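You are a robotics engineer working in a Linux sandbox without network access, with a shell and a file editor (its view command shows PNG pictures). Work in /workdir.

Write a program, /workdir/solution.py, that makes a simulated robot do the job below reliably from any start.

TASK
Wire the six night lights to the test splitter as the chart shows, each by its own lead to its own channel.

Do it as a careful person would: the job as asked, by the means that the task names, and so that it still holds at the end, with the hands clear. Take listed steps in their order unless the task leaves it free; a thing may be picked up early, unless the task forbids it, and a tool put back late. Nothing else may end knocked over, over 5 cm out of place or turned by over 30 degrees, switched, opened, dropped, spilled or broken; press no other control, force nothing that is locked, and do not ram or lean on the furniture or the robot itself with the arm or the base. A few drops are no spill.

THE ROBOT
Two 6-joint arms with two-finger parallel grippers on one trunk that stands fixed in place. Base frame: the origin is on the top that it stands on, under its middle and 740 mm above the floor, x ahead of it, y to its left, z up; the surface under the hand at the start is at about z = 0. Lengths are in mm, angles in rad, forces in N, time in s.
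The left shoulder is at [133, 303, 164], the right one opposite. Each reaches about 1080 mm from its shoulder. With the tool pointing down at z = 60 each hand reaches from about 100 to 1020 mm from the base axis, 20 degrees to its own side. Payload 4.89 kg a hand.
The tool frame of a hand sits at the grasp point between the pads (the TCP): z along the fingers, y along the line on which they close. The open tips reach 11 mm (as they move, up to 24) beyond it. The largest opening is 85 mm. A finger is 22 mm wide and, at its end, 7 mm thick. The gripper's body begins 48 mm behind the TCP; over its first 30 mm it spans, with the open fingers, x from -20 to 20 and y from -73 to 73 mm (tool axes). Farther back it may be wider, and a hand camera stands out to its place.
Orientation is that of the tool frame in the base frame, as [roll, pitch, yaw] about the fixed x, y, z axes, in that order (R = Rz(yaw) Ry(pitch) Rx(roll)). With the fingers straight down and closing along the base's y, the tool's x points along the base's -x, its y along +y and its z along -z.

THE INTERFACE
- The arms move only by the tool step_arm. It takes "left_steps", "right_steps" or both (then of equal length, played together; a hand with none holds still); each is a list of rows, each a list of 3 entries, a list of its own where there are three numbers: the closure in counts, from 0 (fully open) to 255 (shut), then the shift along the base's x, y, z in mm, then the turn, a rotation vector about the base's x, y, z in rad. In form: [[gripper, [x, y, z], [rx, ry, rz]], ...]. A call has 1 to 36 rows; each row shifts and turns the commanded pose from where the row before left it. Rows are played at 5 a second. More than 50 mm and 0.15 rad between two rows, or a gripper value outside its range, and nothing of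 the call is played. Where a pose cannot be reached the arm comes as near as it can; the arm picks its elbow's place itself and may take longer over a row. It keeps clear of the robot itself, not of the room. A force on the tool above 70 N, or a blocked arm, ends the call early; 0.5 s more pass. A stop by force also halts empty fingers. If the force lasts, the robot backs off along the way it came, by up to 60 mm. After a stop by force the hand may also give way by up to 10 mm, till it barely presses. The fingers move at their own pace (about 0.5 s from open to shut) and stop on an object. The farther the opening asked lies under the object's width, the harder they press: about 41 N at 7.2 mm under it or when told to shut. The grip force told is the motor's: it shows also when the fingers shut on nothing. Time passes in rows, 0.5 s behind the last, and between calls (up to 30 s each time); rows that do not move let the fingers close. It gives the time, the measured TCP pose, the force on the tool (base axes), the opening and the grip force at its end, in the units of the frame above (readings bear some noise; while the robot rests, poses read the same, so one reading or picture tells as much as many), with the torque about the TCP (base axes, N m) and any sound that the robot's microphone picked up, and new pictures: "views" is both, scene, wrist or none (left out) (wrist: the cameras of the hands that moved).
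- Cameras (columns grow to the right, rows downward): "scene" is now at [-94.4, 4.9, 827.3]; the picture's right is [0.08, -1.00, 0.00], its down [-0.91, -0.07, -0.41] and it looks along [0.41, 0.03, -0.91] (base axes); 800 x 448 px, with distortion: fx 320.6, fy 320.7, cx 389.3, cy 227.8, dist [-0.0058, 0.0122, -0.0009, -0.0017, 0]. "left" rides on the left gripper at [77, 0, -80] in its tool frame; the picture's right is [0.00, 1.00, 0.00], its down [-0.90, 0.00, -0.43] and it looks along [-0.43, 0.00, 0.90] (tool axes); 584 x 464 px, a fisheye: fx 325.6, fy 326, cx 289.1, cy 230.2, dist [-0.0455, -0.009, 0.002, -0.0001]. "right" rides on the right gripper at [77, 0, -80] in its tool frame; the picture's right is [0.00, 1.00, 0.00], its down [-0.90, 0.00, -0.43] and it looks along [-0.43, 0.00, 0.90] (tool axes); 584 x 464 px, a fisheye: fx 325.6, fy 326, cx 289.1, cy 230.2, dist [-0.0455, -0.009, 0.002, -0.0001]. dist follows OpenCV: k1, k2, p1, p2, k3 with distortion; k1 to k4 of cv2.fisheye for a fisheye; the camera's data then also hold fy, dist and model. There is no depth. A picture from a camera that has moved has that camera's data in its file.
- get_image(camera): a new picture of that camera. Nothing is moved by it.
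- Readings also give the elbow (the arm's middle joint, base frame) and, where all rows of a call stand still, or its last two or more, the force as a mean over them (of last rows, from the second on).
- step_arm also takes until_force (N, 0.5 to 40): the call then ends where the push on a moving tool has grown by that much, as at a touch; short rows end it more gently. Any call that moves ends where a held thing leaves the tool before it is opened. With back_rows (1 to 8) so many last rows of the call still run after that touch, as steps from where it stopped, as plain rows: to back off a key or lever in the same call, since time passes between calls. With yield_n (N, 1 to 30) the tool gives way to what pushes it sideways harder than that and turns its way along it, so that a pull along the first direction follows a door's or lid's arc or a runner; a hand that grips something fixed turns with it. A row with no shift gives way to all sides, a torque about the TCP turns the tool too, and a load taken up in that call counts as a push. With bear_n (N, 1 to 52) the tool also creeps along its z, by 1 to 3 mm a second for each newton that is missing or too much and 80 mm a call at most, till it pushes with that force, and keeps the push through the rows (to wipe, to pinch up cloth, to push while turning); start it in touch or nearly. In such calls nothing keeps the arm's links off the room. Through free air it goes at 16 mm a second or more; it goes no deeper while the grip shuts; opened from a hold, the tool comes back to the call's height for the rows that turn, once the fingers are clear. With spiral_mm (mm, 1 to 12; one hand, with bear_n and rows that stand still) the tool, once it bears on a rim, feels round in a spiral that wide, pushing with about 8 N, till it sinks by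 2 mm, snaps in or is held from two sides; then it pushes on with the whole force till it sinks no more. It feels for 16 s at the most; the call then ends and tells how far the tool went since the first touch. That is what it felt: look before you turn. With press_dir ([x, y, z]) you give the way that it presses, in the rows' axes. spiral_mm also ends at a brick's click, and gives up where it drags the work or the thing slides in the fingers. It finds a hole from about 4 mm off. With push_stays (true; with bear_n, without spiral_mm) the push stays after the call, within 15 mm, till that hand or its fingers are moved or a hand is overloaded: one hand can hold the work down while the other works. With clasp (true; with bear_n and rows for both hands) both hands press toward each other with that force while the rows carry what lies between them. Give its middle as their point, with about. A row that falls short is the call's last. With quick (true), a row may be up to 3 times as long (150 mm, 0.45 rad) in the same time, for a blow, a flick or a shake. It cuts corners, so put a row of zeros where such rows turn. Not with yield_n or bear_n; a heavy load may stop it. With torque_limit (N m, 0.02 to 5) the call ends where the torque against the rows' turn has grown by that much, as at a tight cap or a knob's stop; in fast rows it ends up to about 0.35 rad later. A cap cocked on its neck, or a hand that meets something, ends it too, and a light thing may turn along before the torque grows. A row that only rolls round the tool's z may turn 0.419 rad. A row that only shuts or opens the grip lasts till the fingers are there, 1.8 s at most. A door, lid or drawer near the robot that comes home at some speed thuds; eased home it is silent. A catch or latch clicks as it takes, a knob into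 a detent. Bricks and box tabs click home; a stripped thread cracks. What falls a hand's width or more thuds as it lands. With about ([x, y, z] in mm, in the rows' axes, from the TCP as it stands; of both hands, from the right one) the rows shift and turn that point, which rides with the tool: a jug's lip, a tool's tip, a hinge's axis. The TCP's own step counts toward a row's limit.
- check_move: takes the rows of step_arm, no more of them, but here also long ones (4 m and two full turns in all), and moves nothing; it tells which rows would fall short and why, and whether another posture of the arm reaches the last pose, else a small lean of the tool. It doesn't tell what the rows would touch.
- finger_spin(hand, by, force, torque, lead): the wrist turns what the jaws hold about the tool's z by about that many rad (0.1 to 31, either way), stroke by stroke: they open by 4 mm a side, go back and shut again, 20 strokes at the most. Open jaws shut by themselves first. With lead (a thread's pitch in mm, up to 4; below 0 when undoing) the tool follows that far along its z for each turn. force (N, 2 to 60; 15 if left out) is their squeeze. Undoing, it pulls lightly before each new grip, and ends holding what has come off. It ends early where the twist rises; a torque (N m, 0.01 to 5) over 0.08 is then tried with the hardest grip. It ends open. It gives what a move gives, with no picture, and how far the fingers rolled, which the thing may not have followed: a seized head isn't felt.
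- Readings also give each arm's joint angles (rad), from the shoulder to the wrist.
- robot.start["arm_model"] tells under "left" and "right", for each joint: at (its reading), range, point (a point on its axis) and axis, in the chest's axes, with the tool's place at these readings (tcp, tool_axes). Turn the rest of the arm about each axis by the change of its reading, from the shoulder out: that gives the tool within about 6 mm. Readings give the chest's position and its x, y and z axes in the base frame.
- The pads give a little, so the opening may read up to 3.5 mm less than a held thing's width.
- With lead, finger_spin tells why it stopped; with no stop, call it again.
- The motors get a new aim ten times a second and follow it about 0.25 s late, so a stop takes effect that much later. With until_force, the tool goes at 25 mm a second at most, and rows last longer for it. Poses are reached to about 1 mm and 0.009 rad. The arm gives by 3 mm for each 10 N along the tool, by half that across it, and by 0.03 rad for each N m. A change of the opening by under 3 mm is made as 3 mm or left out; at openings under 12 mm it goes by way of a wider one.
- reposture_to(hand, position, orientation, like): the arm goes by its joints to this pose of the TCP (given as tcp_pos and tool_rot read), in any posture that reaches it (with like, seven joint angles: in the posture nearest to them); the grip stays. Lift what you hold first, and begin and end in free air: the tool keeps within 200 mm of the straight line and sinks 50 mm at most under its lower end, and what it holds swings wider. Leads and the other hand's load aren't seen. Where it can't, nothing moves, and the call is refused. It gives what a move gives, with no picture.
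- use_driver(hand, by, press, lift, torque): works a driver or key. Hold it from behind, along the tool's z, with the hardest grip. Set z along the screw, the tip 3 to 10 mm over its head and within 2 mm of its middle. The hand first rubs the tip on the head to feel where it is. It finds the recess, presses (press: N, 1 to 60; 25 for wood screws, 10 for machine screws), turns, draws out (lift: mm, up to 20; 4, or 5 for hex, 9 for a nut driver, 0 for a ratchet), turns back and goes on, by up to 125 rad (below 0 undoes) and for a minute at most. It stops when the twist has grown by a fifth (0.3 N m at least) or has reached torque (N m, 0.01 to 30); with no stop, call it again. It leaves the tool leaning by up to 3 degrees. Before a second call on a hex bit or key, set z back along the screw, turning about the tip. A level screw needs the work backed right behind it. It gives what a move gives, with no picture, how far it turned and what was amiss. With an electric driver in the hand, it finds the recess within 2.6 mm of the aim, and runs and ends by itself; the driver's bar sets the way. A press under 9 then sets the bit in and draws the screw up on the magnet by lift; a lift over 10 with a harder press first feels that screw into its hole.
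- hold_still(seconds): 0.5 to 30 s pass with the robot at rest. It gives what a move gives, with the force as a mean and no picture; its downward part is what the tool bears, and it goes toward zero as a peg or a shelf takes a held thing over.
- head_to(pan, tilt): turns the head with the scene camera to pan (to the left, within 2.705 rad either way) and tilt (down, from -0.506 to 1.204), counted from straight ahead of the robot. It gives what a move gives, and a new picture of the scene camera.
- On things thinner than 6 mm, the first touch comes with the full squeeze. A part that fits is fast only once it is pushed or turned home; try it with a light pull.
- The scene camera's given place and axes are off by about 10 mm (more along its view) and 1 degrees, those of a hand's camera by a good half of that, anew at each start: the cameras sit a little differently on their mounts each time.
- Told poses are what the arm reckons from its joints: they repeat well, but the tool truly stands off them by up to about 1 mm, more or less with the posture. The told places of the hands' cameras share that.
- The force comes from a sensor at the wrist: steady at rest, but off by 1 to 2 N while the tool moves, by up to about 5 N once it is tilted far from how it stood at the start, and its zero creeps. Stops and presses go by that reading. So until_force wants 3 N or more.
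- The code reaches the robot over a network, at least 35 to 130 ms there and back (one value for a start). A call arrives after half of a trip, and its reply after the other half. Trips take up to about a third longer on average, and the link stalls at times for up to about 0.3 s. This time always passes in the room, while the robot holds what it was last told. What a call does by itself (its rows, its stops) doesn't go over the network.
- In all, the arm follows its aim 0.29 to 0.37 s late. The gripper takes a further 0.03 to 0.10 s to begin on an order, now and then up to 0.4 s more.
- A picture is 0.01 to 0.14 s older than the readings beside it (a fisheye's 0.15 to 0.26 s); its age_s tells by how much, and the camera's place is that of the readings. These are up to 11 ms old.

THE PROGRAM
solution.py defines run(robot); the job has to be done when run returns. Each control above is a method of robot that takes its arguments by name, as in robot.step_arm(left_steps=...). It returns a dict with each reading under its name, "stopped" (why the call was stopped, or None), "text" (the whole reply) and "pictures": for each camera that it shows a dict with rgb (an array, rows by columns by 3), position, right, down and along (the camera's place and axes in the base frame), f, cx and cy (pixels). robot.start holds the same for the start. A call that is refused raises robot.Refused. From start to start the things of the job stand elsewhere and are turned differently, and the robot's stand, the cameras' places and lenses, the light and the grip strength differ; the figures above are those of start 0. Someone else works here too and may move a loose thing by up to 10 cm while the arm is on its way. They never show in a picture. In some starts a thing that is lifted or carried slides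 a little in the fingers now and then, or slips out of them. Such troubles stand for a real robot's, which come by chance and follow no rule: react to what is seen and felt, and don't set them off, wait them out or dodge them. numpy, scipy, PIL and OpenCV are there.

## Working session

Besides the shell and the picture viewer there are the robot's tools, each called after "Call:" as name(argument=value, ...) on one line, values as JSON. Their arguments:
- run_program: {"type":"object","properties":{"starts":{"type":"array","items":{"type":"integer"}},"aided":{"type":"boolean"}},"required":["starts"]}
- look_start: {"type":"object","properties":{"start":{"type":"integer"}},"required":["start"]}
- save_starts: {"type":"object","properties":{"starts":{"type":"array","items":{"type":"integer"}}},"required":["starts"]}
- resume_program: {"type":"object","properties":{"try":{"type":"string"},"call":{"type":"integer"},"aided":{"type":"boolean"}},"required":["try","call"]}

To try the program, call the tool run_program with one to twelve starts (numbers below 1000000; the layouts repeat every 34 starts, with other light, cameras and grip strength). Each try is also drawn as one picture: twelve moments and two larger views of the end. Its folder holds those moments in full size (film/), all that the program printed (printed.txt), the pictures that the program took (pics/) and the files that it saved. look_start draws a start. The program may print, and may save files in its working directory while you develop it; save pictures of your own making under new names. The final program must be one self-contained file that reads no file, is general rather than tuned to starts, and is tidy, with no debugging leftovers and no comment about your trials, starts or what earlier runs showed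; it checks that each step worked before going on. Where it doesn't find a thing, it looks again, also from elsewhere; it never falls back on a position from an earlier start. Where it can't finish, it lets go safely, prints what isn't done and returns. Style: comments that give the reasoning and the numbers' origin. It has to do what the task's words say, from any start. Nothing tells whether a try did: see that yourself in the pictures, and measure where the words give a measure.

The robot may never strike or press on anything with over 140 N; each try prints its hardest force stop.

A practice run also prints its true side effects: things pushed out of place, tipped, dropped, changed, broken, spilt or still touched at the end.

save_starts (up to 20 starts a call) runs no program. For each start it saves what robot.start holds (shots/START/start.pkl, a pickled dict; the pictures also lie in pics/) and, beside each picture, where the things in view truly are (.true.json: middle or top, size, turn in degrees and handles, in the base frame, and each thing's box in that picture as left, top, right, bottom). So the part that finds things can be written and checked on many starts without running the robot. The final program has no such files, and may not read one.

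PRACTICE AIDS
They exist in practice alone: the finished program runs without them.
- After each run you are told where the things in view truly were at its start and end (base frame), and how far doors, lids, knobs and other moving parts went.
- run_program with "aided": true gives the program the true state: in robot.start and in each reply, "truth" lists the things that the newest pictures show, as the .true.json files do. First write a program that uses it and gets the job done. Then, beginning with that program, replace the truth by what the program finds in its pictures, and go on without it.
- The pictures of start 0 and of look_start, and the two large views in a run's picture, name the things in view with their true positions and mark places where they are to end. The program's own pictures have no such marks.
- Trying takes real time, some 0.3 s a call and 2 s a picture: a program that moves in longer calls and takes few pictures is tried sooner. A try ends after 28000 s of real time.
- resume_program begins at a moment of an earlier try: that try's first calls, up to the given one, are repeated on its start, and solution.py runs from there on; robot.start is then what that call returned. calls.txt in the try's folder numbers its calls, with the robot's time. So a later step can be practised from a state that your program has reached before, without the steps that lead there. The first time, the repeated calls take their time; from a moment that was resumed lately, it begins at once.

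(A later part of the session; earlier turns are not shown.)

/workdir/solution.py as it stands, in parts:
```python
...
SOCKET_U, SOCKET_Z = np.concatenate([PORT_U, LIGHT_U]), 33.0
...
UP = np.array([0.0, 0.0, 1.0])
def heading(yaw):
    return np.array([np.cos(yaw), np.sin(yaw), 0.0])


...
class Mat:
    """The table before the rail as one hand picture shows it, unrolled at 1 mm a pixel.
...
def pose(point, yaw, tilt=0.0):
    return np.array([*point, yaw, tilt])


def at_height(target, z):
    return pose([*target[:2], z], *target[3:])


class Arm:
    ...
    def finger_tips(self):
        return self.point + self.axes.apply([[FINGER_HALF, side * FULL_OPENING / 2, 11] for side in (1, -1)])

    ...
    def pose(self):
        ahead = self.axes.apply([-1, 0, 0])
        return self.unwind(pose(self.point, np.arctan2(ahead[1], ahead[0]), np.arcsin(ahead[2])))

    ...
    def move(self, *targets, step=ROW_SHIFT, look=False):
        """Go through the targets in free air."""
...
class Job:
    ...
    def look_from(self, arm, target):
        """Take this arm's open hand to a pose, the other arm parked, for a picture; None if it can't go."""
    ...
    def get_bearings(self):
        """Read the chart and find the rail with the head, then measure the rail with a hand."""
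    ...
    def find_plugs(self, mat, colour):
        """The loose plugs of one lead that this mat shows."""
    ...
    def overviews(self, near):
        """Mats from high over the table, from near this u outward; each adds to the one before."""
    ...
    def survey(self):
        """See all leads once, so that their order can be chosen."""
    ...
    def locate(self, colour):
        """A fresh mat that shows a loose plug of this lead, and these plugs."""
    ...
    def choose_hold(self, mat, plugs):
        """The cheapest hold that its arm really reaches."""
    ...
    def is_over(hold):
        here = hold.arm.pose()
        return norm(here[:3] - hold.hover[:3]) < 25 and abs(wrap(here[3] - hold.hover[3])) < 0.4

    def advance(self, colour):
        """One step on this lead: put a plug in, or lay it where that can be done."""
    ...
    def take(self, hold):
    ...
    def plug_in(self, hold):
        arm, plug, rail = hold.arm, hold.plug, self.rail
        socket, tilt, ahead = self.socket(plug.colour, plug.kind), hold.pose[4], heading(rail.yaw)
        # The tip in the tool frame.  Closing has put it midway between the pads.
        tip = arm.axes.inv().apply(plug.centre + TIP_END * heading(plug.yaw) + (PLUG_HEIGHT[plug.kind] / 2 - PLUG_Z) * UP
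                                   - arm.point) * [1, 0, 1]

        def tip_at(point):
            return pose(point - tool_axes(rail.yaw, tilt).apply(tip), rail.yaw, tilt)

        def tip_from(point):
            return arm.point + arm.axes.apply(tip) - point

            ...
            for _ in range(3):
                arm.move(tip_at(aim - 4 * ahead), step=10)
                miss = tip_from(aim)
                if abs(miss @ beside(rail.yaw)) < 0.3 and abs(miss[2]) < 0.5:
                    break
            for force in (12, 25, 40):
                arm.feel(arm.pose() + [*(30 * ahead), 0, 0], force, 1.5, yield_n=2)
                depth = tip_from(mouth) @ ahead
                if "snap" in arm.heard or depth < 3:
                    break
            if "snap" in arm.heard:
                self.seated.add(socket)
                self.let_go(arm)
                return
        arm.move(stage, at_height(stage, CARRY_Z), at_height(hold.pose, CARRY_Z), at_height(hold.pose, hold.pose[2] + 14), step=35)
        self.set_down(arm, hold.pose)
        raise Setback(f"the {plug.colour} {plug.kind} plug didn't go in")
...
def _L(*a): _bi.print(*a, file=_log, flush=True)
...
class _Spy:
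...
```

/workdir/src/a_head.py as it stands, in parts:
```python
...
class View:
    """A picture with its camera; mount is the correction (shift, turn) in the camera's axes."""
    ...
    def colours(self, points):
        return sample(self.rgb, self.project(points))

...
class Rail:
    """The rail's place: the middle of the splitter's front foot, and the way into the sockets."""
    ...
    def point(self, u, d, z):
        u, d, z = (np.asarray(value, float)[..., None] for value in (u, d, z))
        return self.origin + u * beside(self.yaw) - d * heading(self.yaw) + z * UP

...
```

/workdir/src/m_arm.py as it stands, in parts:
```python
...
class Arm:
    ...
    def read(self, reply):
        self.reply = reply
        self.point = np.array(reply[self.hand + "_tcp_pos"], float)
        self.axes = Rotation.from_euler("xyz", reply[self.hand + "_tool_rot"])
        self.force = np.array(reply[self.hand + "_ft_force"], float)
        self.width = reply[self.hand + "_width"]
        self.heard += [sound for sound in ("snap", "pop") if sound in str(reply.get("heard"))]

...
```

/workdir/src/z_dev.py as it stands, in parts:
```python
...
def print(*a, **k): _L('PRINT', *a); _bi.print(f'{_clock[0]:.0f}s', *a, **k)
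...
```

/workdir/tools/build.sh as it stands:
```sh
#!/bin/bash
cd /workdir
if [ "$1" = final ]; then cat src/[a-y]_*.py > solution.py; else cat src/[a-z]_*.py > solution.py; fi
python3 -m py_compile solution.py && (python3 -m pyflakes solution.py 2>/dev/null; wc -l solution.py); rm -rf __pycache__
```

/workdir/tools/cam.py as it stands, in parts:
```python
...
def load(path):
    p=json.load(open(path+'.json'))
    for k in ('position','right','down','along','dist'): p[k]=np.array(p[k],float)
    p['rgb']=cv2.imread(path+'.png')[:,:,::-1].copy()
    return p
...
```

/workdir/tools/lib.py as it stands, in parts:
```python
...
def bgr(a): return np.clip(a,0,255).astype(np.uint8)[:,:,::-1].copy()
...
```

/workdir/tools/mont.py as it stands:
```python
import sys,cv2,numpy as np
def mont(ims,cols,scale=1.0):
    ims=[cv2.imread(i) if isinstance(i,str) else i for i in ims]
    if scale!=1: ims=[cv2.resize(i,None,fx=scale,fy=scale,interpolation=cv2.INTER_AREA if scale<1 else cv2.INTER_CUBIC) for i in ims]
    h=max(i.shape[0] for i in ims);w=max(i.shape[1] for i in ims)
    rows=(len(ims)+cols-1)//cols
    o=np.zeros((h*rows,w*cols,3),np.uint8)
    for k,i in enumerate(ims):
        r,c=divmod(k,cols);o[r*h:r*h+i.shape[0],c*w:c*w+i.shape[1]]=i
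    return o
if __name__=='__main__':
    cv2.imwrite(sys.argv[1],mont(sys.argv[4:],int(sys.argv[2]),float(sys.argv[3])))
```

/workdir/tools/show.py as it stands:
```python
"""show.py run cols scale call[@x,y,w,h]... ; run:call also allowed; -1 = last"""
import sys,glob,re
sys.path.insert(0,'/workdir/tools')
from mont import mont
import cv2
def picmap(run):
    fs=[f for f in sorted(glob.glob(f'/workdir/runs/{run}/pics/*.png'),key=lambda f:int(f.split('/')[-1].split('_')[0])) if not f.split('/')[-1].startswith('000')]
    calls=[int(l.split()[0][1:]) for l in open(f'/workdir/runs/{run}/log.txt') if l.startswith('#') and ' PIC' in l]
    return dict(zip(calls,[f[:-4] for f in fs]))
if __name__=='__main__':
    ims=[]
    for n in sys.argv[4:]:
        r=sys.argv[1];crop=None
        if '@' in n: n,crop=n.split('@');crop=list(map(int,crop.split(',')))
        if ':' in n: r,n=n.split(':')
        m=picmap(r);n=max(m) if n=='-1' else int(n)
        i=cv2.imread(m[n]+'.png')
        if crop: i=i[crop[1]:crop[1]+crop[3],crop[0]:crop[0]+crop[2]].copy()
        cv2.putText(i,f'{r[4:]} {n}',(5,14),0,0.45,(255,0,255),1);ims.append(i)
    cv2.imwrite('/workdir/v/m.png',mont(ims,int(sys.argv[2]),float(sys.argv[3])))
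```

View /workdir/v/m.png

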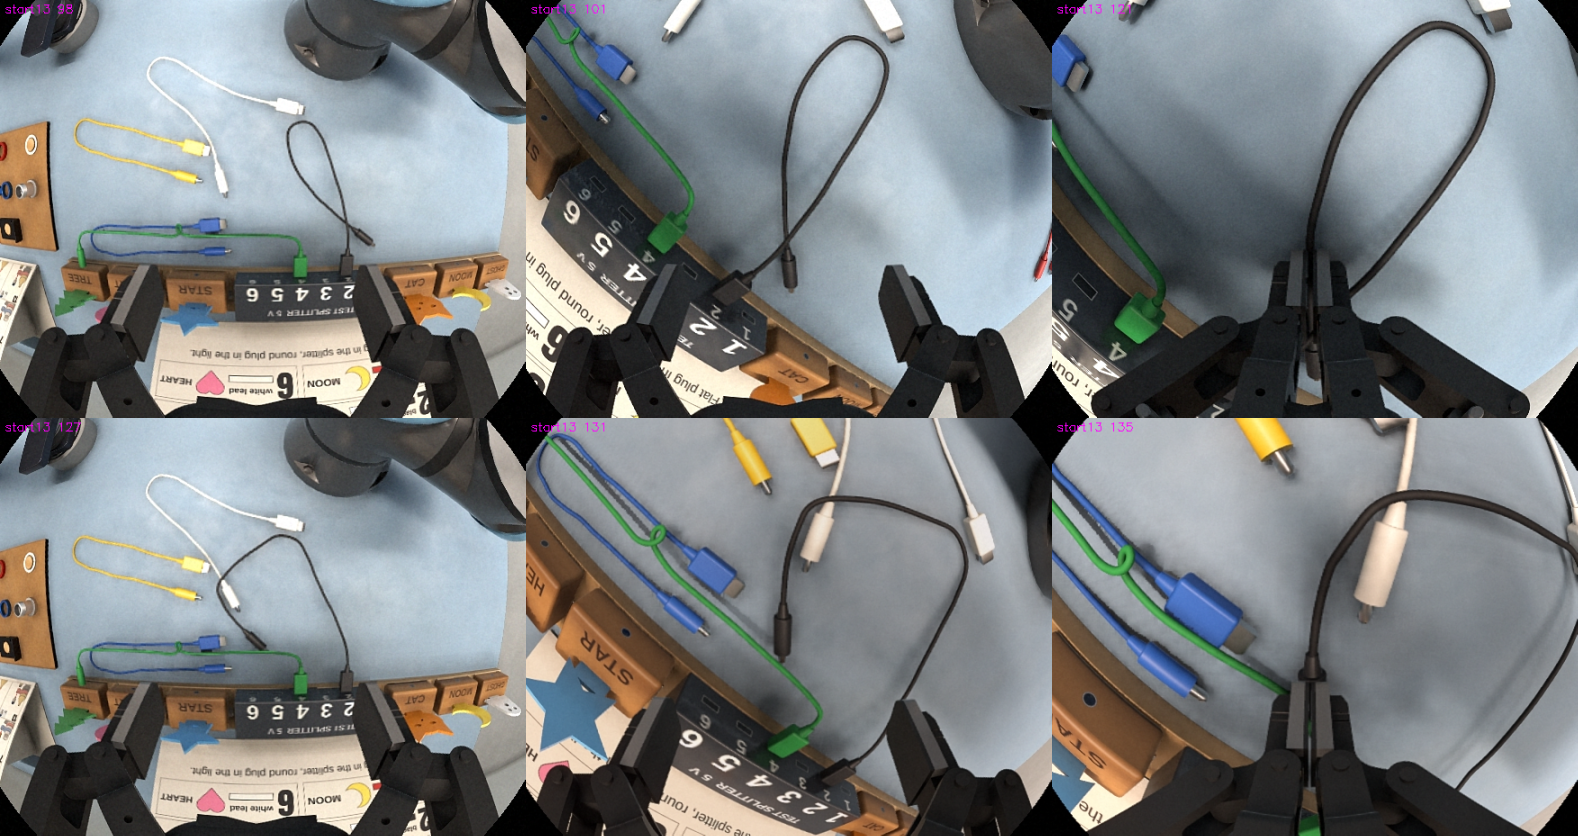

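```bash
cd /workdir && ls -ld --time-style=full-iso runs/010_*/log.txt runs/010_*/film.png | awk '{print $7,$9}'; python3 - <<'E'
import pickle
s=pickle.load(open('shots/0/start.pkl','rb'))
print(s['arm_model']['left']['range'],s['arm_model']['right']['range'])
E
grep -n "black" runs/010_start5/log.txt | grep -v next_lead | head -14 | cut -c1-220;  grep -n "black" runs/010_start26/log.txt | grep -v next_lead | head -4 | cut -c1-220; grep -n -B3 -A1 "fell short" runs/010_start5/log.txt | cut -c1-220; grep -n -A3 "no hold on the black" runs/010_start2/log.txt | head -12| cut -c1-220
```

```text
00:00:00.000000000 runs/010_start0/film.png
12:17:08.938789546 runs/010_start0/log.txt
00:00:00.000000000 runs/010_start13/film.png
11:12:49.350626755 runs/010_start13/log.txt
00:00:00.000000000 runs/010_start2/film.png
11:54:45.486732881 runs/010_start2/log.txt
00:00:00.000000000 runs/010_start26/film.png
11:34:15.578681006 runs/010_start26/log.txt
00:00:00.000000000 runs/010_start5/film.png
11:44:15.762706321 runs/010_start5/log.txt
00:00:00.000000000 runs/010_start7/film.png
12:39:13.018845394 runs/010_start7/log.txt
[[-2.96706, 2.96706], [-1.65806, 1.95477], [0.0, 0.0], [0.03491, 2.86234], [-1.15192, 4.76475], [-2.96706, 2.96706], [-3.05433, 3.05433]] [[-2.96706, 2.96706], [-1.65806, 1.95477], [0.0, 0.0], [0.03491, 2.86234], [-1.15192, 4.76475], [-2.96706, 2.96706], [-3.05433, 3.05433]]
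5:   = read_chart  -> {'blue': (0, 8), 'black': (1, 6), 'red': (2, 7), 'green': (3, 11), 'yellow': (4, 9), 'white': (5, 10)}
11:   = find_plugs  -> [<black round [366. 405.] 109 s0.79 err[-1.1,0.5,-1] z6> <black flat [329. 390.] 109 s0.75 err[-2.6,1.1,-1] z6>]
133:   = find_plugs  -> [<black round [366. 406.] 110 s0.71 err[-0.3,-0.3,-0] z6>]
134:   = choose_hold  -> <left black round direct at [372.6 388.5  27.1] yaw 110 tilt 24 open 17.0 shift -9.0 cost 7.2>
136:   = find_plugs  -> [<black round [367. 405.] 110 s0.85 err[-1.5,-0.3,0] z6> <black flat [330. 389.] 111 s0.70 err[-3.9,-0.1,1] z6>]
137:   = choose_hold  -> <left black flat direct at [331.3 387.   25.5] yaw 111 tilt 0 open 25.0 shift -2.5 cost 0.0>
139:   = find_plugs  -> [<black round [366. 406.] 110 s0.81 err[0.1,0.2,-0] z6>]
140:   = choose_hold  -> <left black round direct at [372.1 388.7  27.1] yaw 110 tilt 24 open 20.0 shift -9.0 cost 5.9>
142:   = find_plugs  -> [<black round [366. 405.] 110 s0.84 err[-1.5,0.1,-0] z6> <black flat [330. 389.] 111 s0.70 err[-4.2,0.3,1] z6>]
143:   = choose_hold  -> <left black flat direct at [331.1 386.7  25.5] yaw 111 tilt 0 open 25.0 shift -2.5 cost 0.0>
145:   = find_plugs  -> [<black round [366. 406.] 110 s0.82 err[-0.1,0.2,-0] z6>]
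146:   = choose_hold  -> <left black round direct at [372.1 388.5  27.1] yaw 110 tilt 24 open 20.0 shift -9.0 cost 5.9>
148:   = find_plugs  -> [<black round [367. 405.] 110 s0.85 err[-1.3,-0.1,-0] z6> <black flat [330. 390.] 112 s0.71 err[-3.5,0.2,2] z6>]
149:PRINT Trying again: the black lead looks different each time.
5:   = read_chart  -> {'blue': (0, 8), 'black': (1, 6), 'red': (2, 7), 'green': (3, 11), 'yellow': (4, 9), 'white': (5, 10)}
11:   = find_plugs  -> [<black round [347. 205.] 104 s0.82 err[0.0,3.0,1] z6> <black flat [309. 196.] 102 s0.78 err[-0.7,2.4,-1] z6>]
212:   = find_plugs  -> [<black round [347. 206.] 103 s0.77 err[0.5,2.7,0] z6>]
213:PRINT Trying again: no hold on the black lead is in reach.
70-#56 107.0s feel<plug_in r [427.6 407.8  54.8] F[ 4.2 -0.6 -0.7] w16.6 uf25 STOP HEARD snap tip[7.48 0.51 0.58] rot[-0.   2.6  0. ]
71-#57 108.8s work_fingers<let_go<plug_in r [427.6 407.8  54.7] F[ 0.4  0.1 -0.4] w22.9 tip[7.54 0.49 0.55] rot[-0.   2.5 -0. ]
72-#58 110.0s move<let_go<plug_in r [424.5 405.8 100.8] F[ 0.3  0.2 -0.4] w22.9 !!REACH rm can: row 2 (row 2: joint 3 at its end (1 is at the shoulder); short by 10.0 mm and 0.0 rad) tip[ 4.4  -1.44 46.6 ] rot[ 0.2  2.6 
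73:PRINT Trying again: the right arm fell short of its aim.
74-#59 111.1s move<let_go r [423.7 404.2 109.2] F[-0.3  0.  -1. ] w22.9
239:PRINT Trying again: no hold on the black lead is in reach.
240-   = next_lead  -> black
241-#208 410.4s move<look_from<overviews<locate l [342.4 401.  279.9] F[ 0.  -0.2 -0.2] w85.1 PIC
242-   = find_plugs  -> [<black round [401. 446.] 102 s0.84 err[0.0,-0.3,0] z6> <black flat [364. 435.] 101 s0.80 err[0.1,0.1,1] z6>]
--
246:PRINT Trying again: no hold on the black lead is in reach.
247-   = next_lead  -> black
248-#213 419.8s move<look_from<overviews<locate l [342.2 401.9 280. ] F[-0.2  0.5  0.5] w85.1 PIC
249-   = find_plugs  -> [<black round [401. 447.] 103 s0.82 err[1.2,0.1,1] z6> <black flat [364. 435.] 101 s0.81 err[0.4,0.1,1] z6>]
--
253:PRINT Trying again: no hold on the black lead is in reach.
254-   = next_lead  -> black
```

```bash
cd /workdir && cat > tools/ov.py <<'E'
"""overview pictures of a run, unrolled: ov.py run cols scale [first] [count]"""
import sys,re
exec(open('/workdir/tools/lib.py').read())
from show import picmap
def railof(run):
    t=open(f'/workdir/runs/{run}/log.txt').read()
    return Rail(*map(float,re.findall(r'fit_rail +-> Rail\((.*?)\)',t)[-1].split(',')))
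def unroll(f,rail,umin=-420,umax=420,dmax=330):
    v=View(load(f));u,d=np.meshgrid(np.arange(umax,umin,-1.),np.arange(-10,dmax,1.))
    return bgr(v.colours(rail.point(u,d,6)))
if __name__=='__main__':
    run=sys.argv[1];m=picmap(run);rail=railof(run);ims=[];acted=True
    for l in open(f'/workdir/runs/{run}/log.txt'):
        if 'work_fingers' in l: acted=True
        if ' PIC' in l and 'overviews' in l and acted:
            n=int(l.split()[0][1:]);i=unroll(m[n],rail);cv2.putText(i,f'{n}',(5,320),0,0.8,(255,0,255),2);ims.append(i);acted=False
    a=int(sys.argv[4]) if len(sys.argv)>4 else 0;c=int(sys.argv[5]) if len(sys.argv)>5 else 12
    print(len(ims));cv2.imwrite('/workdir/v/m.png',mont(ims[a:a+c],int(sys.argv[2]),float(sys.argv[3])))
E
python3 tools/ov.py 010_start26 3 0.65; grep choose_hold runs/010_start26/log.txt | grep -v '^#' | awk 'NR%2==0' | cut -c20-120
```

```text
15
> <right blue flat direct at [ 303.6 -145.3   25.5] yaw 66 tilt 0 open 25.0 shift -2.5 cost -0.5>
> <right blue round cord at [257.8   7.5  22.7] yaw -31 tilt 0 open 14.0 shift -149.4 cost 40.2>
> <right blue round direct at [319.6   6.1  25.5] yaw -47 tilt 0 open 20.0 shift -2.5 cost 2.5>
> <right green flat direct at [323.3 345.1  25.5] yaw 84 tilt 0 open 25.0 shift -2.5 cost -0.5>
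> <right green round cord at [345.1 278.   22.7] yaw 59 tilt 0 open 14.0 shift -51.2 cost 33.4>
> <right green round direct at [327.7 291.4  25.5] yaw 93 tilt 0 open 20.0 shift -2.5 cost 3.3>
> <right green round direct at [308.  282.8  25.5] yaw 22 tilt 0 open 20.0 shift -2.5 cost 2.5>
> <right yellow flat direct at [159.7   1.2  25.5] yaw -134 tilt 0 open 25.0 shift -2.5 cost -0.5>
> <right yellow round direct at [136.1 225.8  25.5] yaw 154 tilt 0 open 17.0 shift -0.5 cost 4.8>
> <right white flat cord at [ 84.7 101.4  22.7] yaw 83 tilt 0 open 14.0 shift -37.0 cost 29.5>
> <right white flat direct at [148.7 137.1  25.5] yaw 75 tilt 0 open 25.0 shift -2.5 cost -0.5>
> <right white round direct at [137.  122.5  25.5] yaw 135 tilt 0 open 20.0 shift -2.5 cost 2.5>
> <right red flat direct at [116.6 287.8  25.5] yaw 126 tilt 0 open 25.0 shift -2.5 cost -0.5>
> <right red round direct at [175.6 256.7  25.5] yaw 118 tilt 0 open 20.0 shift -2.5 cost 2.5>
```

View /workdir/v/m.png

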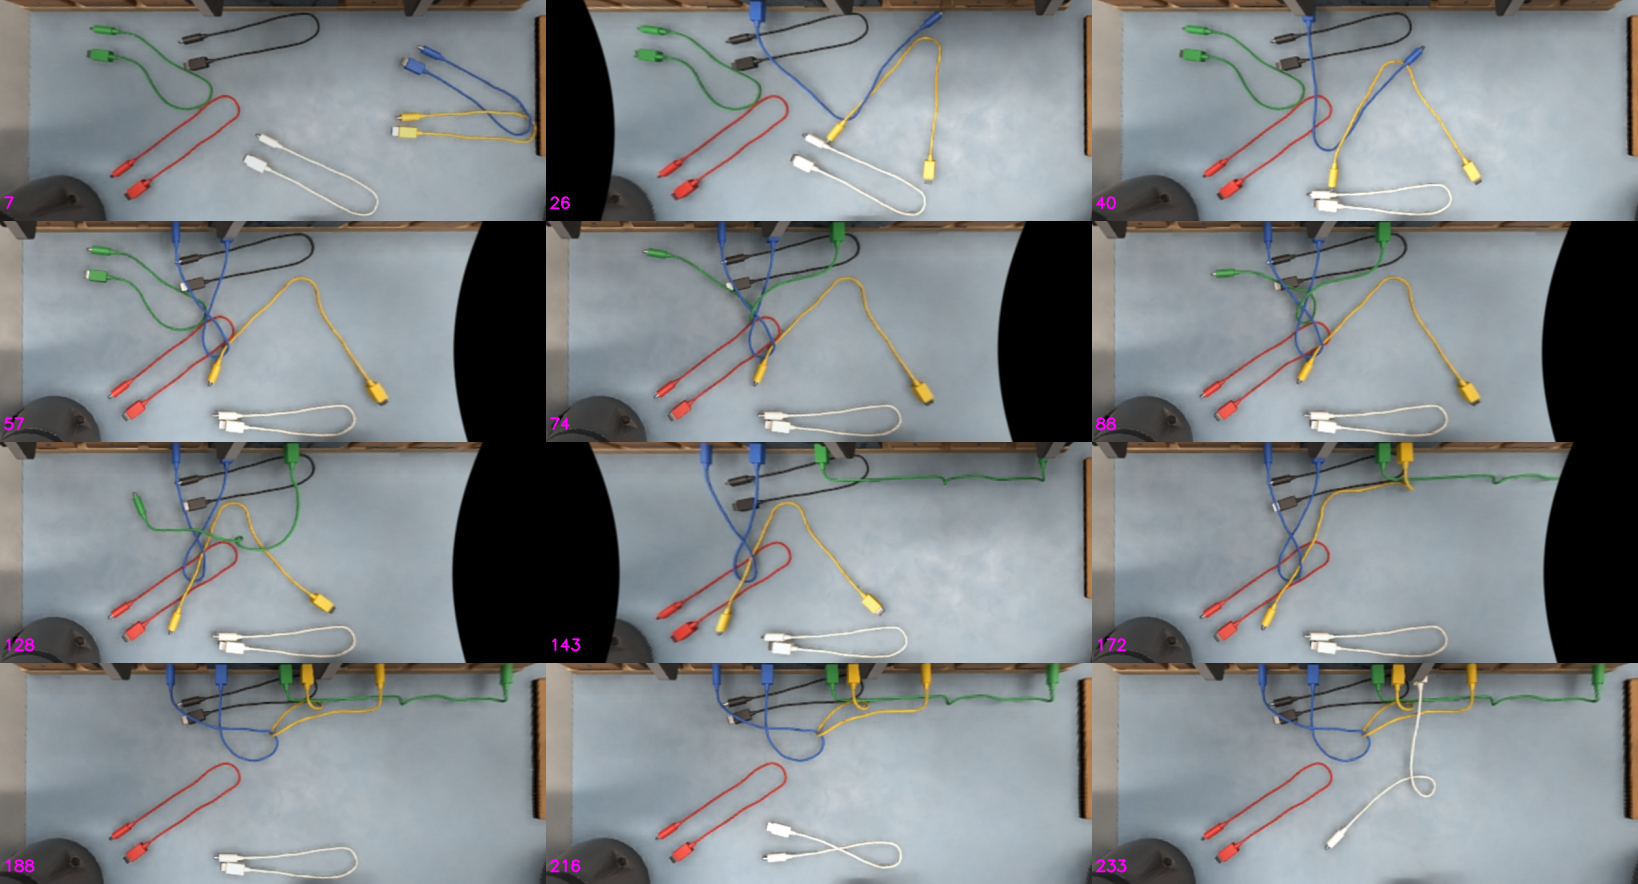

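```bash
cd /workdir && python3 - <<'E'
import re,glob,numpy as np
for f in sorted(glob.glob('runs/010_*/log.txt')):
    prev=None;n=0;hold=''
    for l in open(f):
        if 'choose_hold' in l and '->' in l: hold=l.split('->')[1][:28]
        m=re.search(r'inhand\[(.*?)\] tilt(\d+)',l)
        w=re.search(r' w([\d.]+)',l)
        if 'work_fingers<take' in l: prev=(np.array(m.group(1).split(),float),int(m.group(2)),w.group(1)) if m else None
        elif 'move<plug_in' in l and ' PIC' in l:
            n+=1
            if m and prev is not None:
                p=np.array(m.group(1).split(),float)
                if np.abs(p-prev[0]).max()>1.6 or abs(int(m.group(2))-90)>3 or abs(prev[1]-90)>3: print(f[5:17],l.split()[0],hold,prev,p,m.group(2),w.group(1))
            elif abs(float(w.group(1))-17)>1 and abs(float(w.group(1))-12)>1: print(f[5:17],l.split()[0],hold,prev,'lost',w.group(1))
    print(f,n)
E
grep -B6 -A1 "left the fingers" runs/010_start0/log.txt runs/010_start7/log.txt -h | cut -c1-210; python3 -c "import mujoco" 2>&1; python3 -c "import numba" 2>&1; which gcc g++ cc
```

```text
010_start0/l #115  <right blue flat direct at  (array([-1.2, -0.1, 17.5]), 78, '17.2') [-1.8 -0.2 18.3] 81 16.8
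010_start0/l #152  <right blue flat direct at  (array([-1.2,  0.2, 14.1]), 65, '17.2') [-0.7 -0.2 13.8] 65 17.2
010_start0/l #194  <right blue flat direct at  (array([-0. ,  0.4, 12. ]), 60, '16.8') [-0.3 -0.3 12.9] 60 17.2
010_start0/l #426  <right blue flat direct at  (array([-0.1, -0.5, 14.4]), 90, '18.9') [-1.1  0.4 16.6] 116 11.1
runs/010_start0/log.txt 16
010_start13/ #89  <right black flat direct at (array([-10.2,  -0.4,  19.1]), 90, '16.9') [-9.3 -0.3 19.5] 94 17.3
runs/010_start13/log.txt 4
010_start2/l #17  <right white flat direct at (array([ 0.9, -0.7, 19.8]), 90, '16.8') [-0.8 -0.8 19.8] 90 17.2
runs/010_start2/log.txt 9
runs/010_start26/log.txt 11
runs/010_start5/log.txt 10
010_start7/l #640  <left red flat direct at [2 (array([-3. ,  0.4, 19.2]), 90, '16.8') [-3.   0.1 19.9] 94 17.1
runs/010_start7/log.txt 26
   = find_plugs  -> [<blue flat [312.  47.] 83 s0.84 err[2.4,-0.4,0] z10>]
   = choose_hold  -> <right blue flat direct at [311.3  44.8  25.5] yaw 83 tilt 0 open 25.0 shift -2.5 cost -0.5>
#423 786.1s move<take r [311.2  44.8  40.5] F[ 0.3 -0.2  0.3] w24.8
#424 787.7s feel<take r [311.6  45.   24.5] F[0.3 0.3 0.6] w24.8 uf6
#425 789.1s work_fingers<take r [311.5  45.   24.4] F[-0.2  0.3  0.3] w18.9 PIC inhand[-0.1 -0.5 14.4] tilt90
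#426 793.3s move<plug_in r [350.8 154.8  52.6] F[  0.7 -10.1   2.1] w11.1 tip[-17.99  -3.4    0.88] rot[-0.8 -0.3 -0.2] PIC inhand[-1.1  0.4 16.6] tilt116
PRINT Trying again: the plug left the fingers.
#427 795.8s work_fingers<let_go r [350.6 154.4  52.8] F[ 0.6 -0.2  1. ] w17.2
--
   = find_plugs  -> [<red flat [234. 660.] 78 s0.84 err[1.8,-0.9,-1] z10>]
   = choose_hold  -> <left red flat direct at [233.7 657.1  25.5] yaw 78 tilt 0 open 25.0 shift -2.5 cost -0.5>
#790 1238.5s move<take l [233.8 657.8  40.2] F[-0.2  0.6  0.2] w25.5
#791 1240.1s feel<take l [234.1 657.   25.4] F[-0.1  0.7  0.1] w25.5 uf6
#792 1241.4s work_fingers<take l [234.1 657.1  25.4] F[-0.1  0.   2. ] w18.8 PIC inhand[-0.9  0.3 15.4] tilt90
#793 1245.6s move<plug_in l [400.6 344.9  53.2] F[-1.9  0.1  3.5] w19.3 tip[-18.84  -0.65   0.35] rot[-0.3 -0.1 -0.1] PIC inhand[-0.4  0.2 15.2] tilt90
PRINT Trying again: the plug left the fingers.
#794 1247.0s work_fingers<let_go l [400.6 345.   53. ] F[-0.8  1.6  3.4] w25.2
Traceback (most recent call last):
  File "<string>", line 1, in <module>
    import numba
ModuleNotFoundError: No module named 'numba'which: no gcc in (/usr/local/sbin:/usr/local/bin:/usr/sbin:/usr/bin:/sbin:/bin)
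which: no g++ in (/usr/local/sbin:/usr/local/bin:/usr/sbin:/usr/bin:/sbin:/bin)
which: no cc in (/usr/local/sbin:/usr/local/bin:/usr/sbin:/usr/bin:/sbin:/bin)
```

```bash
cd /workdir && python3 -c "import mujoco; print(mujoco.__version__)"; python3 -m pip list 2>/dev/null | head -40; nproc
```

```text
3.10.0
2
```

```bash
cd /workdir && cat > /tmp/exp.py <<'E'

def _track(rail, socket, side, out, radius):
    s = np.arange(0, 410, 10.0)
    ang = np.pi + side * np.clip((s - out) / radius, 0, np.pi / 2)
    pts = rail.point(SOCKET_U[socket], 37, 0) + np.cumsum(10 * np.stack([np.cos(ang), np.sin(ang), 0 * s], 1), 0)
    return s, pts, ang
def _exp(robot):
    job = Job(robot); job.get_bearings(); job.survey()
    for colour, side in (('green', 1), ('black', -1)):
        mat, plugs = job.locate(colour)
        for _ in range(3):
            plugs = [p for p in plugs if p.kind == 'flat']
            hold = job.choose_hold(mat, plugs)
            if job.is_over(hold): break
            mat = Mat(job.look_from(hold.arm, hold.hover), job.rail, hold.arm.finger_tips(), mat); plugs = job.find_plugs(mat, colour)
        arm = hold.arm; job.take(hold)
        socket = job.socket(colour, 'flat')
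        out, radius = (60, 90) if side > 0 or job.rail.origin[1] < 200 else (30, 70)
        if side < 0 and arm.hand == 'right': out, radius = 150, 300
        s, pts, ang = _track(job.rail, socket, side, out, radius)
        _L('landing', pts[-1])
        poses = [pose(p + 42 * heading(0) + UP * (40 + si), 0) for si, p in zip(s, pts)][::-1]
        top = at_height(poses[0], 480)
        for z in (250, 360):
            arm.move(pose([*(hold.pose[:2] + (top[:2] - hold.pose[:2]) * (z - 200) / 600), z], hold.pose[3]), step=40); robot.head_to(pan=0.45, tilt=1.0)
        arm.move(pose([*(hold.pose[:2] + (top[:2] - hold.pose[:2]) * 0.5), 480], hold.pose[3]), step=40); robot.head_to(pan=0.45, tilt=1.0)
        arm.move(top, step=30, look=True); robot.head_to(pan=0.45, tilt=1.0); robot.head_to(pan=0.45, tilt=1.0)
        arm.move(*poses[0:21:2], step=30); robot.head_to(pan=0.45, tilt=1.0)
        arm.move(*poses[22:37:2], step=30); robot.head_to(pan=0.45, tilt=1.0)
        hold.pose = at_height(arm.pose(), hold.pose[2])
        job._tip = np.array([-25.0, 0, 20.0])
        job.plug_in(hold)
        next(job.overviews(-100 * side))
    for colour in ('black', 'green'):
        job.advance(colour)
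        next(job.overviews(0))
def run(robot):
    try: _exp(_Spy(robot))
    except Exception: _L(_tb.format_exc())
E
tools/build.sh && python3 - <<'E'
s=open('/workdir/solution.py').read()
a=s.index("        tip = arm.axes.inv().apply(plug.centre"); b=s.index("        def tip_at")
s=s[:a]+"        tip = np.array([-25.0, 0, 19.5])\n"+s[b:]
s=s.replace("depth < 3:","depth < 1.5:")
open('/workdir/solution.py','w').write(s+open('/tmp/exp.py').read())
E
python3 -m py_compile solution.py
```

```text
1075 solution.py
```

Call:
run_program(starts=[0,5,13], aided=true)

```text
start 0: the program ran to its end; ended at 227 s after 131 calls; force stops 0; side effects: none; picture: runs/011_start0/film.png
truly, at the start (base frame, mm): black lead middle [301.0, 2.0, 2.0]; black flat plug middle [300.0, 119.0, 6.0], turned 171.0 degrees; black round plug middle [339.0, 113.0, 6.0], turned 171.0 degrees; red lead middle [84.0, 177.0, 2.0]; red flat plug middle [71.0, 293.0, 6.0], turned 176.0 degrees; red round plug middle [111.0, 291.0, 6.0], turned 176.0 degrees; blue lead middle [298.0, -212.0, 2.0]; blue flat plug middle [302.0, -95.0, 6.0], turned 169.0 degrees; blue round plug middle [341.0, -103.0, 6.0], turned 168.0 degrees; yellow lead middle [191.0, -189.0, 2.0]; yellow flat plug middle [161.0, -76.0, 6.0], turned -175.0 degrees; yellow round plug middle [201.0, -72.0, 6.0], turned -175.0 degrees; white lead middle [219.0, 77.0, 2.0]; white flat plug middle [193.0, 191.0, 6.0], turned -177.0 degrees; white round plug middle [233.0, 193.0, 6.0], turned -177.0 degrees; green lead middle [324.0, 220.0, 2.0]
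truly, at the end (base frame, mm): black lead middle [319.0, 274.0, 14.0]; black flat plug middle [381.0, 127.0, 34.0], turned 90.0 degrees; black round plug middle [381.0, 418.0, 34.0], turned 90.0 degrees; red lead middle [84.0, 177.0, 2.0]; red flat plug middle [71.0, 293.0, 6.0], turned 176.0 degrees; red round plug middle [111.0, 291.0, 6.0], turned 176.0 degrees; blue lead middle [298.0, -212.0, 2.0]; blue flat plug middle [302.0, -95.0, 6.0], turned 169.0 degrees; blue round plug middle [341.0, -103.0, 6.0], turned 168.0 degrees; yellow lead middle [190.0, -189.0, 2.0]; yellow flat plug middle [161.0, -76.0, 6.0], turned -175.0 degrees; yellow round plug middle [201.0, -72.0, 6.0], turned -175.0 degrees; white lead middle [219.0, 78.0, 2.0]; white flat plug middle [193.0, 191.0, 6.0], turned -177.0 degrees; white round plug middle [232.0, 195.0, 6.0], turned -177.0 degrees; green lead middle [243.0, -46.0, 11.0]

start 5: the program ran to its end; ended at 93 s after 43 calls; force stops 0; side effects: none; picture: runs/011_start5/film.png
truly, at the start (base frame, mm): black lead middle [386.0, 291.0, 2.0]; black flat plug middle [329.0, 393.0, 6.0], turned -160.0 degrees; black round plug middle [366.0, 406.0, 6.0], turned -160.0 degrees; red lead middle [254.0, 548.0, 2.0]; red flat plug middle [189.0, 645.0, 6.0], turned -156.0 degrees; red round plug middle [225.0, 661.0, 6.0], turned -156.0 degrees; blue lead middle [334.0, -6.0, 2.0]; blue flat plug middle [325.0, 110.0, 6.0], turned 166.0 degrees; blue round plug middle [364.0, 101.0, 6.0], turned 166.0 degrees; yellow lead middle [254.0, 45.0, 2.0]; yellow flat plug middle [247.0, 162.0, 6.0], turned 174.0 degrees; yellow round plug middle [287.0, 157.0, 6.0], turned 174.0 degrees; white lead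 middle [316.0, 278.0, 2.0]; white flat plug middle [234.0, 361.0, 6.0], turned -145.0 degrees; white round plug middle [267.0, 384.0, 6.0], turned -145.0 degrees; green lead middle [414.0, 541.0, 2.0]
truly, at the end (base frame, mm): black lead middle [384.0, 291.0, 2.0]; black flat plug middle [329.0, 393.0, 6.0], turned -160.0 degrees; black round plug middle [346.0, 398.0, 6.0], turned -150.0 degrees; red lead middle [254.0, 548.0, 2.0]; red flat plug middle [189.0, 645.0, 6.0], turned -156.0 degrees; red round plug middle [225.0, 661.0, 6.0], turned -156.0 degrees; blue lead middle [334.0, -6.0, 2.0]; blue flat plug middle [325.0, 110.0, 6.0], turned 166.0 degrees; blue round plug middle [364.0, 101.0, 6.0], turned 166.0 degrees; yellow lead middle [257.0, 44.0, 2.0]; yellow flat plug middle [247.0, 161.0, 6.0], turned 174.0 degrees; yellow round plug middle [287.0, 157.0, 6.0], turned 174.0 degrees; white lead middle [316.0, 278.0, 2.0]; white flat plug middle [234.0, 361.0, 6.0], turned -145.0 degrees; white round plug middle [267.0, 384.0, 6.0], turned -145.0 degrees; green lead middle [279.0, 243.0, 12.0]

start 13: the program ran to its end; ended at 111 s after 53 calls; force stops 0; side effects: nl lead black a is still touched; picture: runs/011_start13/film.png
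truly, at the start (base frame, mm): black lead middle [313.0, 336.0, 2.0]; black flat plug middle [308.0, 453.0, 6.0], turned 173.0 degrees; black round plug middle [347.0, 448.0, 6.0], turned 173.0 degrees; red lead middle [48.0, 600.0, 2.0]; red flat plug middle [96.0, 707.0, 6.0], turned 146.0 degrees; red round plug middle [129.0, 685.0, 6.0], turned 146.0 degrees; blue lead middle [359.0, 133.0, 2.0]; blue flat plug middle [333.0, 245.0, 6.0], turned -174.0 degrees; blue round plug middle [370.0, 251.0, 6.0], turned -177.0 degrees; yellow lead middle [216.0, 110.0, 2.0]; yellow flat plug middle [229.0, 226.0, 6.0], turned 164.0 degrees; yellow round plug middle [268.0, 215.0, 6.0], turned 164.0 degrees; white lead middle [177.0, 231.0, 2.0]; white flat plug middle [177.0, 347.0, 6.0], turned 170.0 degrees; white round plug middle [217.0, 341.0, 6.0], turned 170.0 degrees; green lead middle [281.0, 512.0, 2.0]
truly, at the end (base frame, mm): black lead middle [290.0, 355.0, 35.0]; black flat plug middle [296.0, 455.0, 118.0], turned 173.0 degrees; black round plug middle [351.0, 449.0, 6.0], turned 174.0 degrees; red lead middle [48.0, 600.0, 2.0]; red flat plug middle [96.0, 707.0, 6.0], turned 146.0 degrees; red round plug middle [129.0, 685.0, 6.0], turned 146.0 degrees; blue lead middle [359.0, 133.0, 2.0]; blue flat plug middle [333.0, 245.0, 6.0], turned -174.0 degrees; blue round plug middle [370.0, 251.0, 6.0], turned -177.0 degrees; yellow lead middle [216.0, 110.0, 2.0]; yellow flat plug middle [229.0, 226.0, 6.0], turned 164.0 degrees; yellow round plug middle [268.0, 215.0, 6.0], turned 164.0 degrees; white lead middle [177.0, 231.0, 2.0]; white flat plug middle [177.0, 347.0, 6.0], turned 170.0 degrees; white round plug middle [217.0, 341.0, 6.0],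 turned 171.0 degrees; green lead middle [240.0, 258.0, 11.0]
```

```bash
cd /workdir; grep -h -E "PIC|PRINT|landing|Setback|REACH" runs/011_start0/log.txt | cut -c1-150 | sed -n 4,22p; for r in 5 13; do grep -h -E "REACH|Setback|landing" runs/011_start$r/log.txt | cut -c1-260; done; python3 - <<'E'
exec(open('/workdir/tools/lib.py').read())
from show import picmap
from ov import unroll,railof
ims=[]
for run in ('011_start0','011_start5','011_start13'):
    m=picmap(run);rail=railof(run)
    ls=[l for l in open(f'runs/{run}/log.txt') if ' PIC' in l and 'overviews' in l and 'locate' not in l and 'survey' not in l]
    for l in ls:
        n=int(l.split()[0][1:]);i=unroll(m[n],rail);cv2.putText(i,f'{run} {n}',(5,320),0,0.8,(255,0,255),2);ims.append(i)
cv2.imwrite('v/m.png',mont(ims,3,0.62))
m=picmap('011_start0');hs=[n for n in m if 'scene' in m[n]][1:8]
cv2.imwrite('v/n.png',mont([cv2.imread(m[n]+'.png')[0:330,250:600] for n in hs],4,1.1))
E
```

```text
#9 30.2s move<look_from<overviews<locate r [293.6 299.8 279.6] F[-0.3 -0.6  0.5] w85.3 PIC
#12 35.0s move<look_from<_exp r [278.5 324.8 111. ] F[ 0.  -0.3  0.2] w85.3 PIC
#16 40.3s work_fingers<take<_exp r [278.5 323.   25.1] F[ 0.3 -0.1  0.4] w16.8 PIC
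landing [ 201.82 -228.63    0.  ]
#18 43.4s _exp<<module><_run_code<_run_module_as_main r [276.  277.9 250.3] F[-0.5 -0.3 -0.6] w16.8 PIC
#20 46.1s _exp<<module><_run_code<_run_module_as_main r [269.4 176.1 359.7] F[ 0.1  0.2 -0.1] w16.8 PIC
#22 49.0s _exp<<module><_run_code<_run_module_as_main r [261.5  47.7 479.3] F[-0.2 -0.1 -0.7] w16.8 PIC
#23 52.8s move<_exp<<module> r [ 243.1 -227.4  479.7] F[ 0.2  0.2 -0.1] w17.2 PIC
#24 53.9s _exp<<module><_run_code<_run_module_as_main r [ 243.1 -227.3  479.7] F[ 0.1  0.4 -0.5] w17.2 PIC
#25 55.0s _exp<<module><_run_code<_run_module_as_main r [ 243.1 -227.3  479.7] F[-0.4  0.  -0.4] w17.2 PIC
#27 59.3s _exp<<module><_run_code<_run_module_as_main r [243.9 -29.  240.1] F[-0.4  0.  -0.1] w17.2 PIC
#29 62.8s _exp<<module><_run_code<_run_module_as_main r [349.1  65.3  80.2] F[-0.3 -0.2  0. ] w17.2 PIC
#30 64.8s move<plug_in<_exp r [350.5  64.5  52.4] F[ 0.1 -0.6  0. ] w17.2 tip[-18.24  -0.49  -0.02] rot[-0.1  0.  -0.1] PIC
#37 76.0s move<look_from<overviews<_exp r [294.   10.9 280.4] F[ 0.  -0.5  0.5] w85.3 PIC
#39 78.2s move<look_from<overviews<locate r [293.3 150.3 280. ] F[-0.5 -0.6  0.1] w85.3 PIC
#42 82.7s move<look_from<_exp r [298.1 114.8 109.5] F[ 0.2 -0.1  0.4] w85.3 PIC
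#46 88.3s work_fingers<take<_exp r [297.  114.7  25.1] F[-0.3 -0.4  0.2] w17.2 PIC inhand[-3.4 -0.4 19.1] tilt90
landing [-23.61 228.87   0.  ]
#48 91.4s _exp<<module><_run_code<_run_module_as_main r [273.8 123.3 250.2] F[ 0.1 -0.2 -0.2] w17.2 PIC inhand[-2.7  0.2 19.2] tilt90
landing [252.54  21.48   0.  ]
    raise Setback(f"no hold on the {plugs[0].colour} lead is in reach")
landing [199.96  70.78   0.  ]
landing [-25.37 528.29   0.  ]
#53 110.8s move<_exp<<module> r [294.7 447.2 137.8] F[ 0.2  0.1 -0.3] w16.9 !!REACH rm can: row 4 (row 4: joint 3 at its end (1 is at the shoulder); short by 38.0 mm and 0.0 rad)
    raise Setback(f"the {self.hand} arm fell short of its aim")
<run_path>.Setback: the right arm fell short of its aim
```

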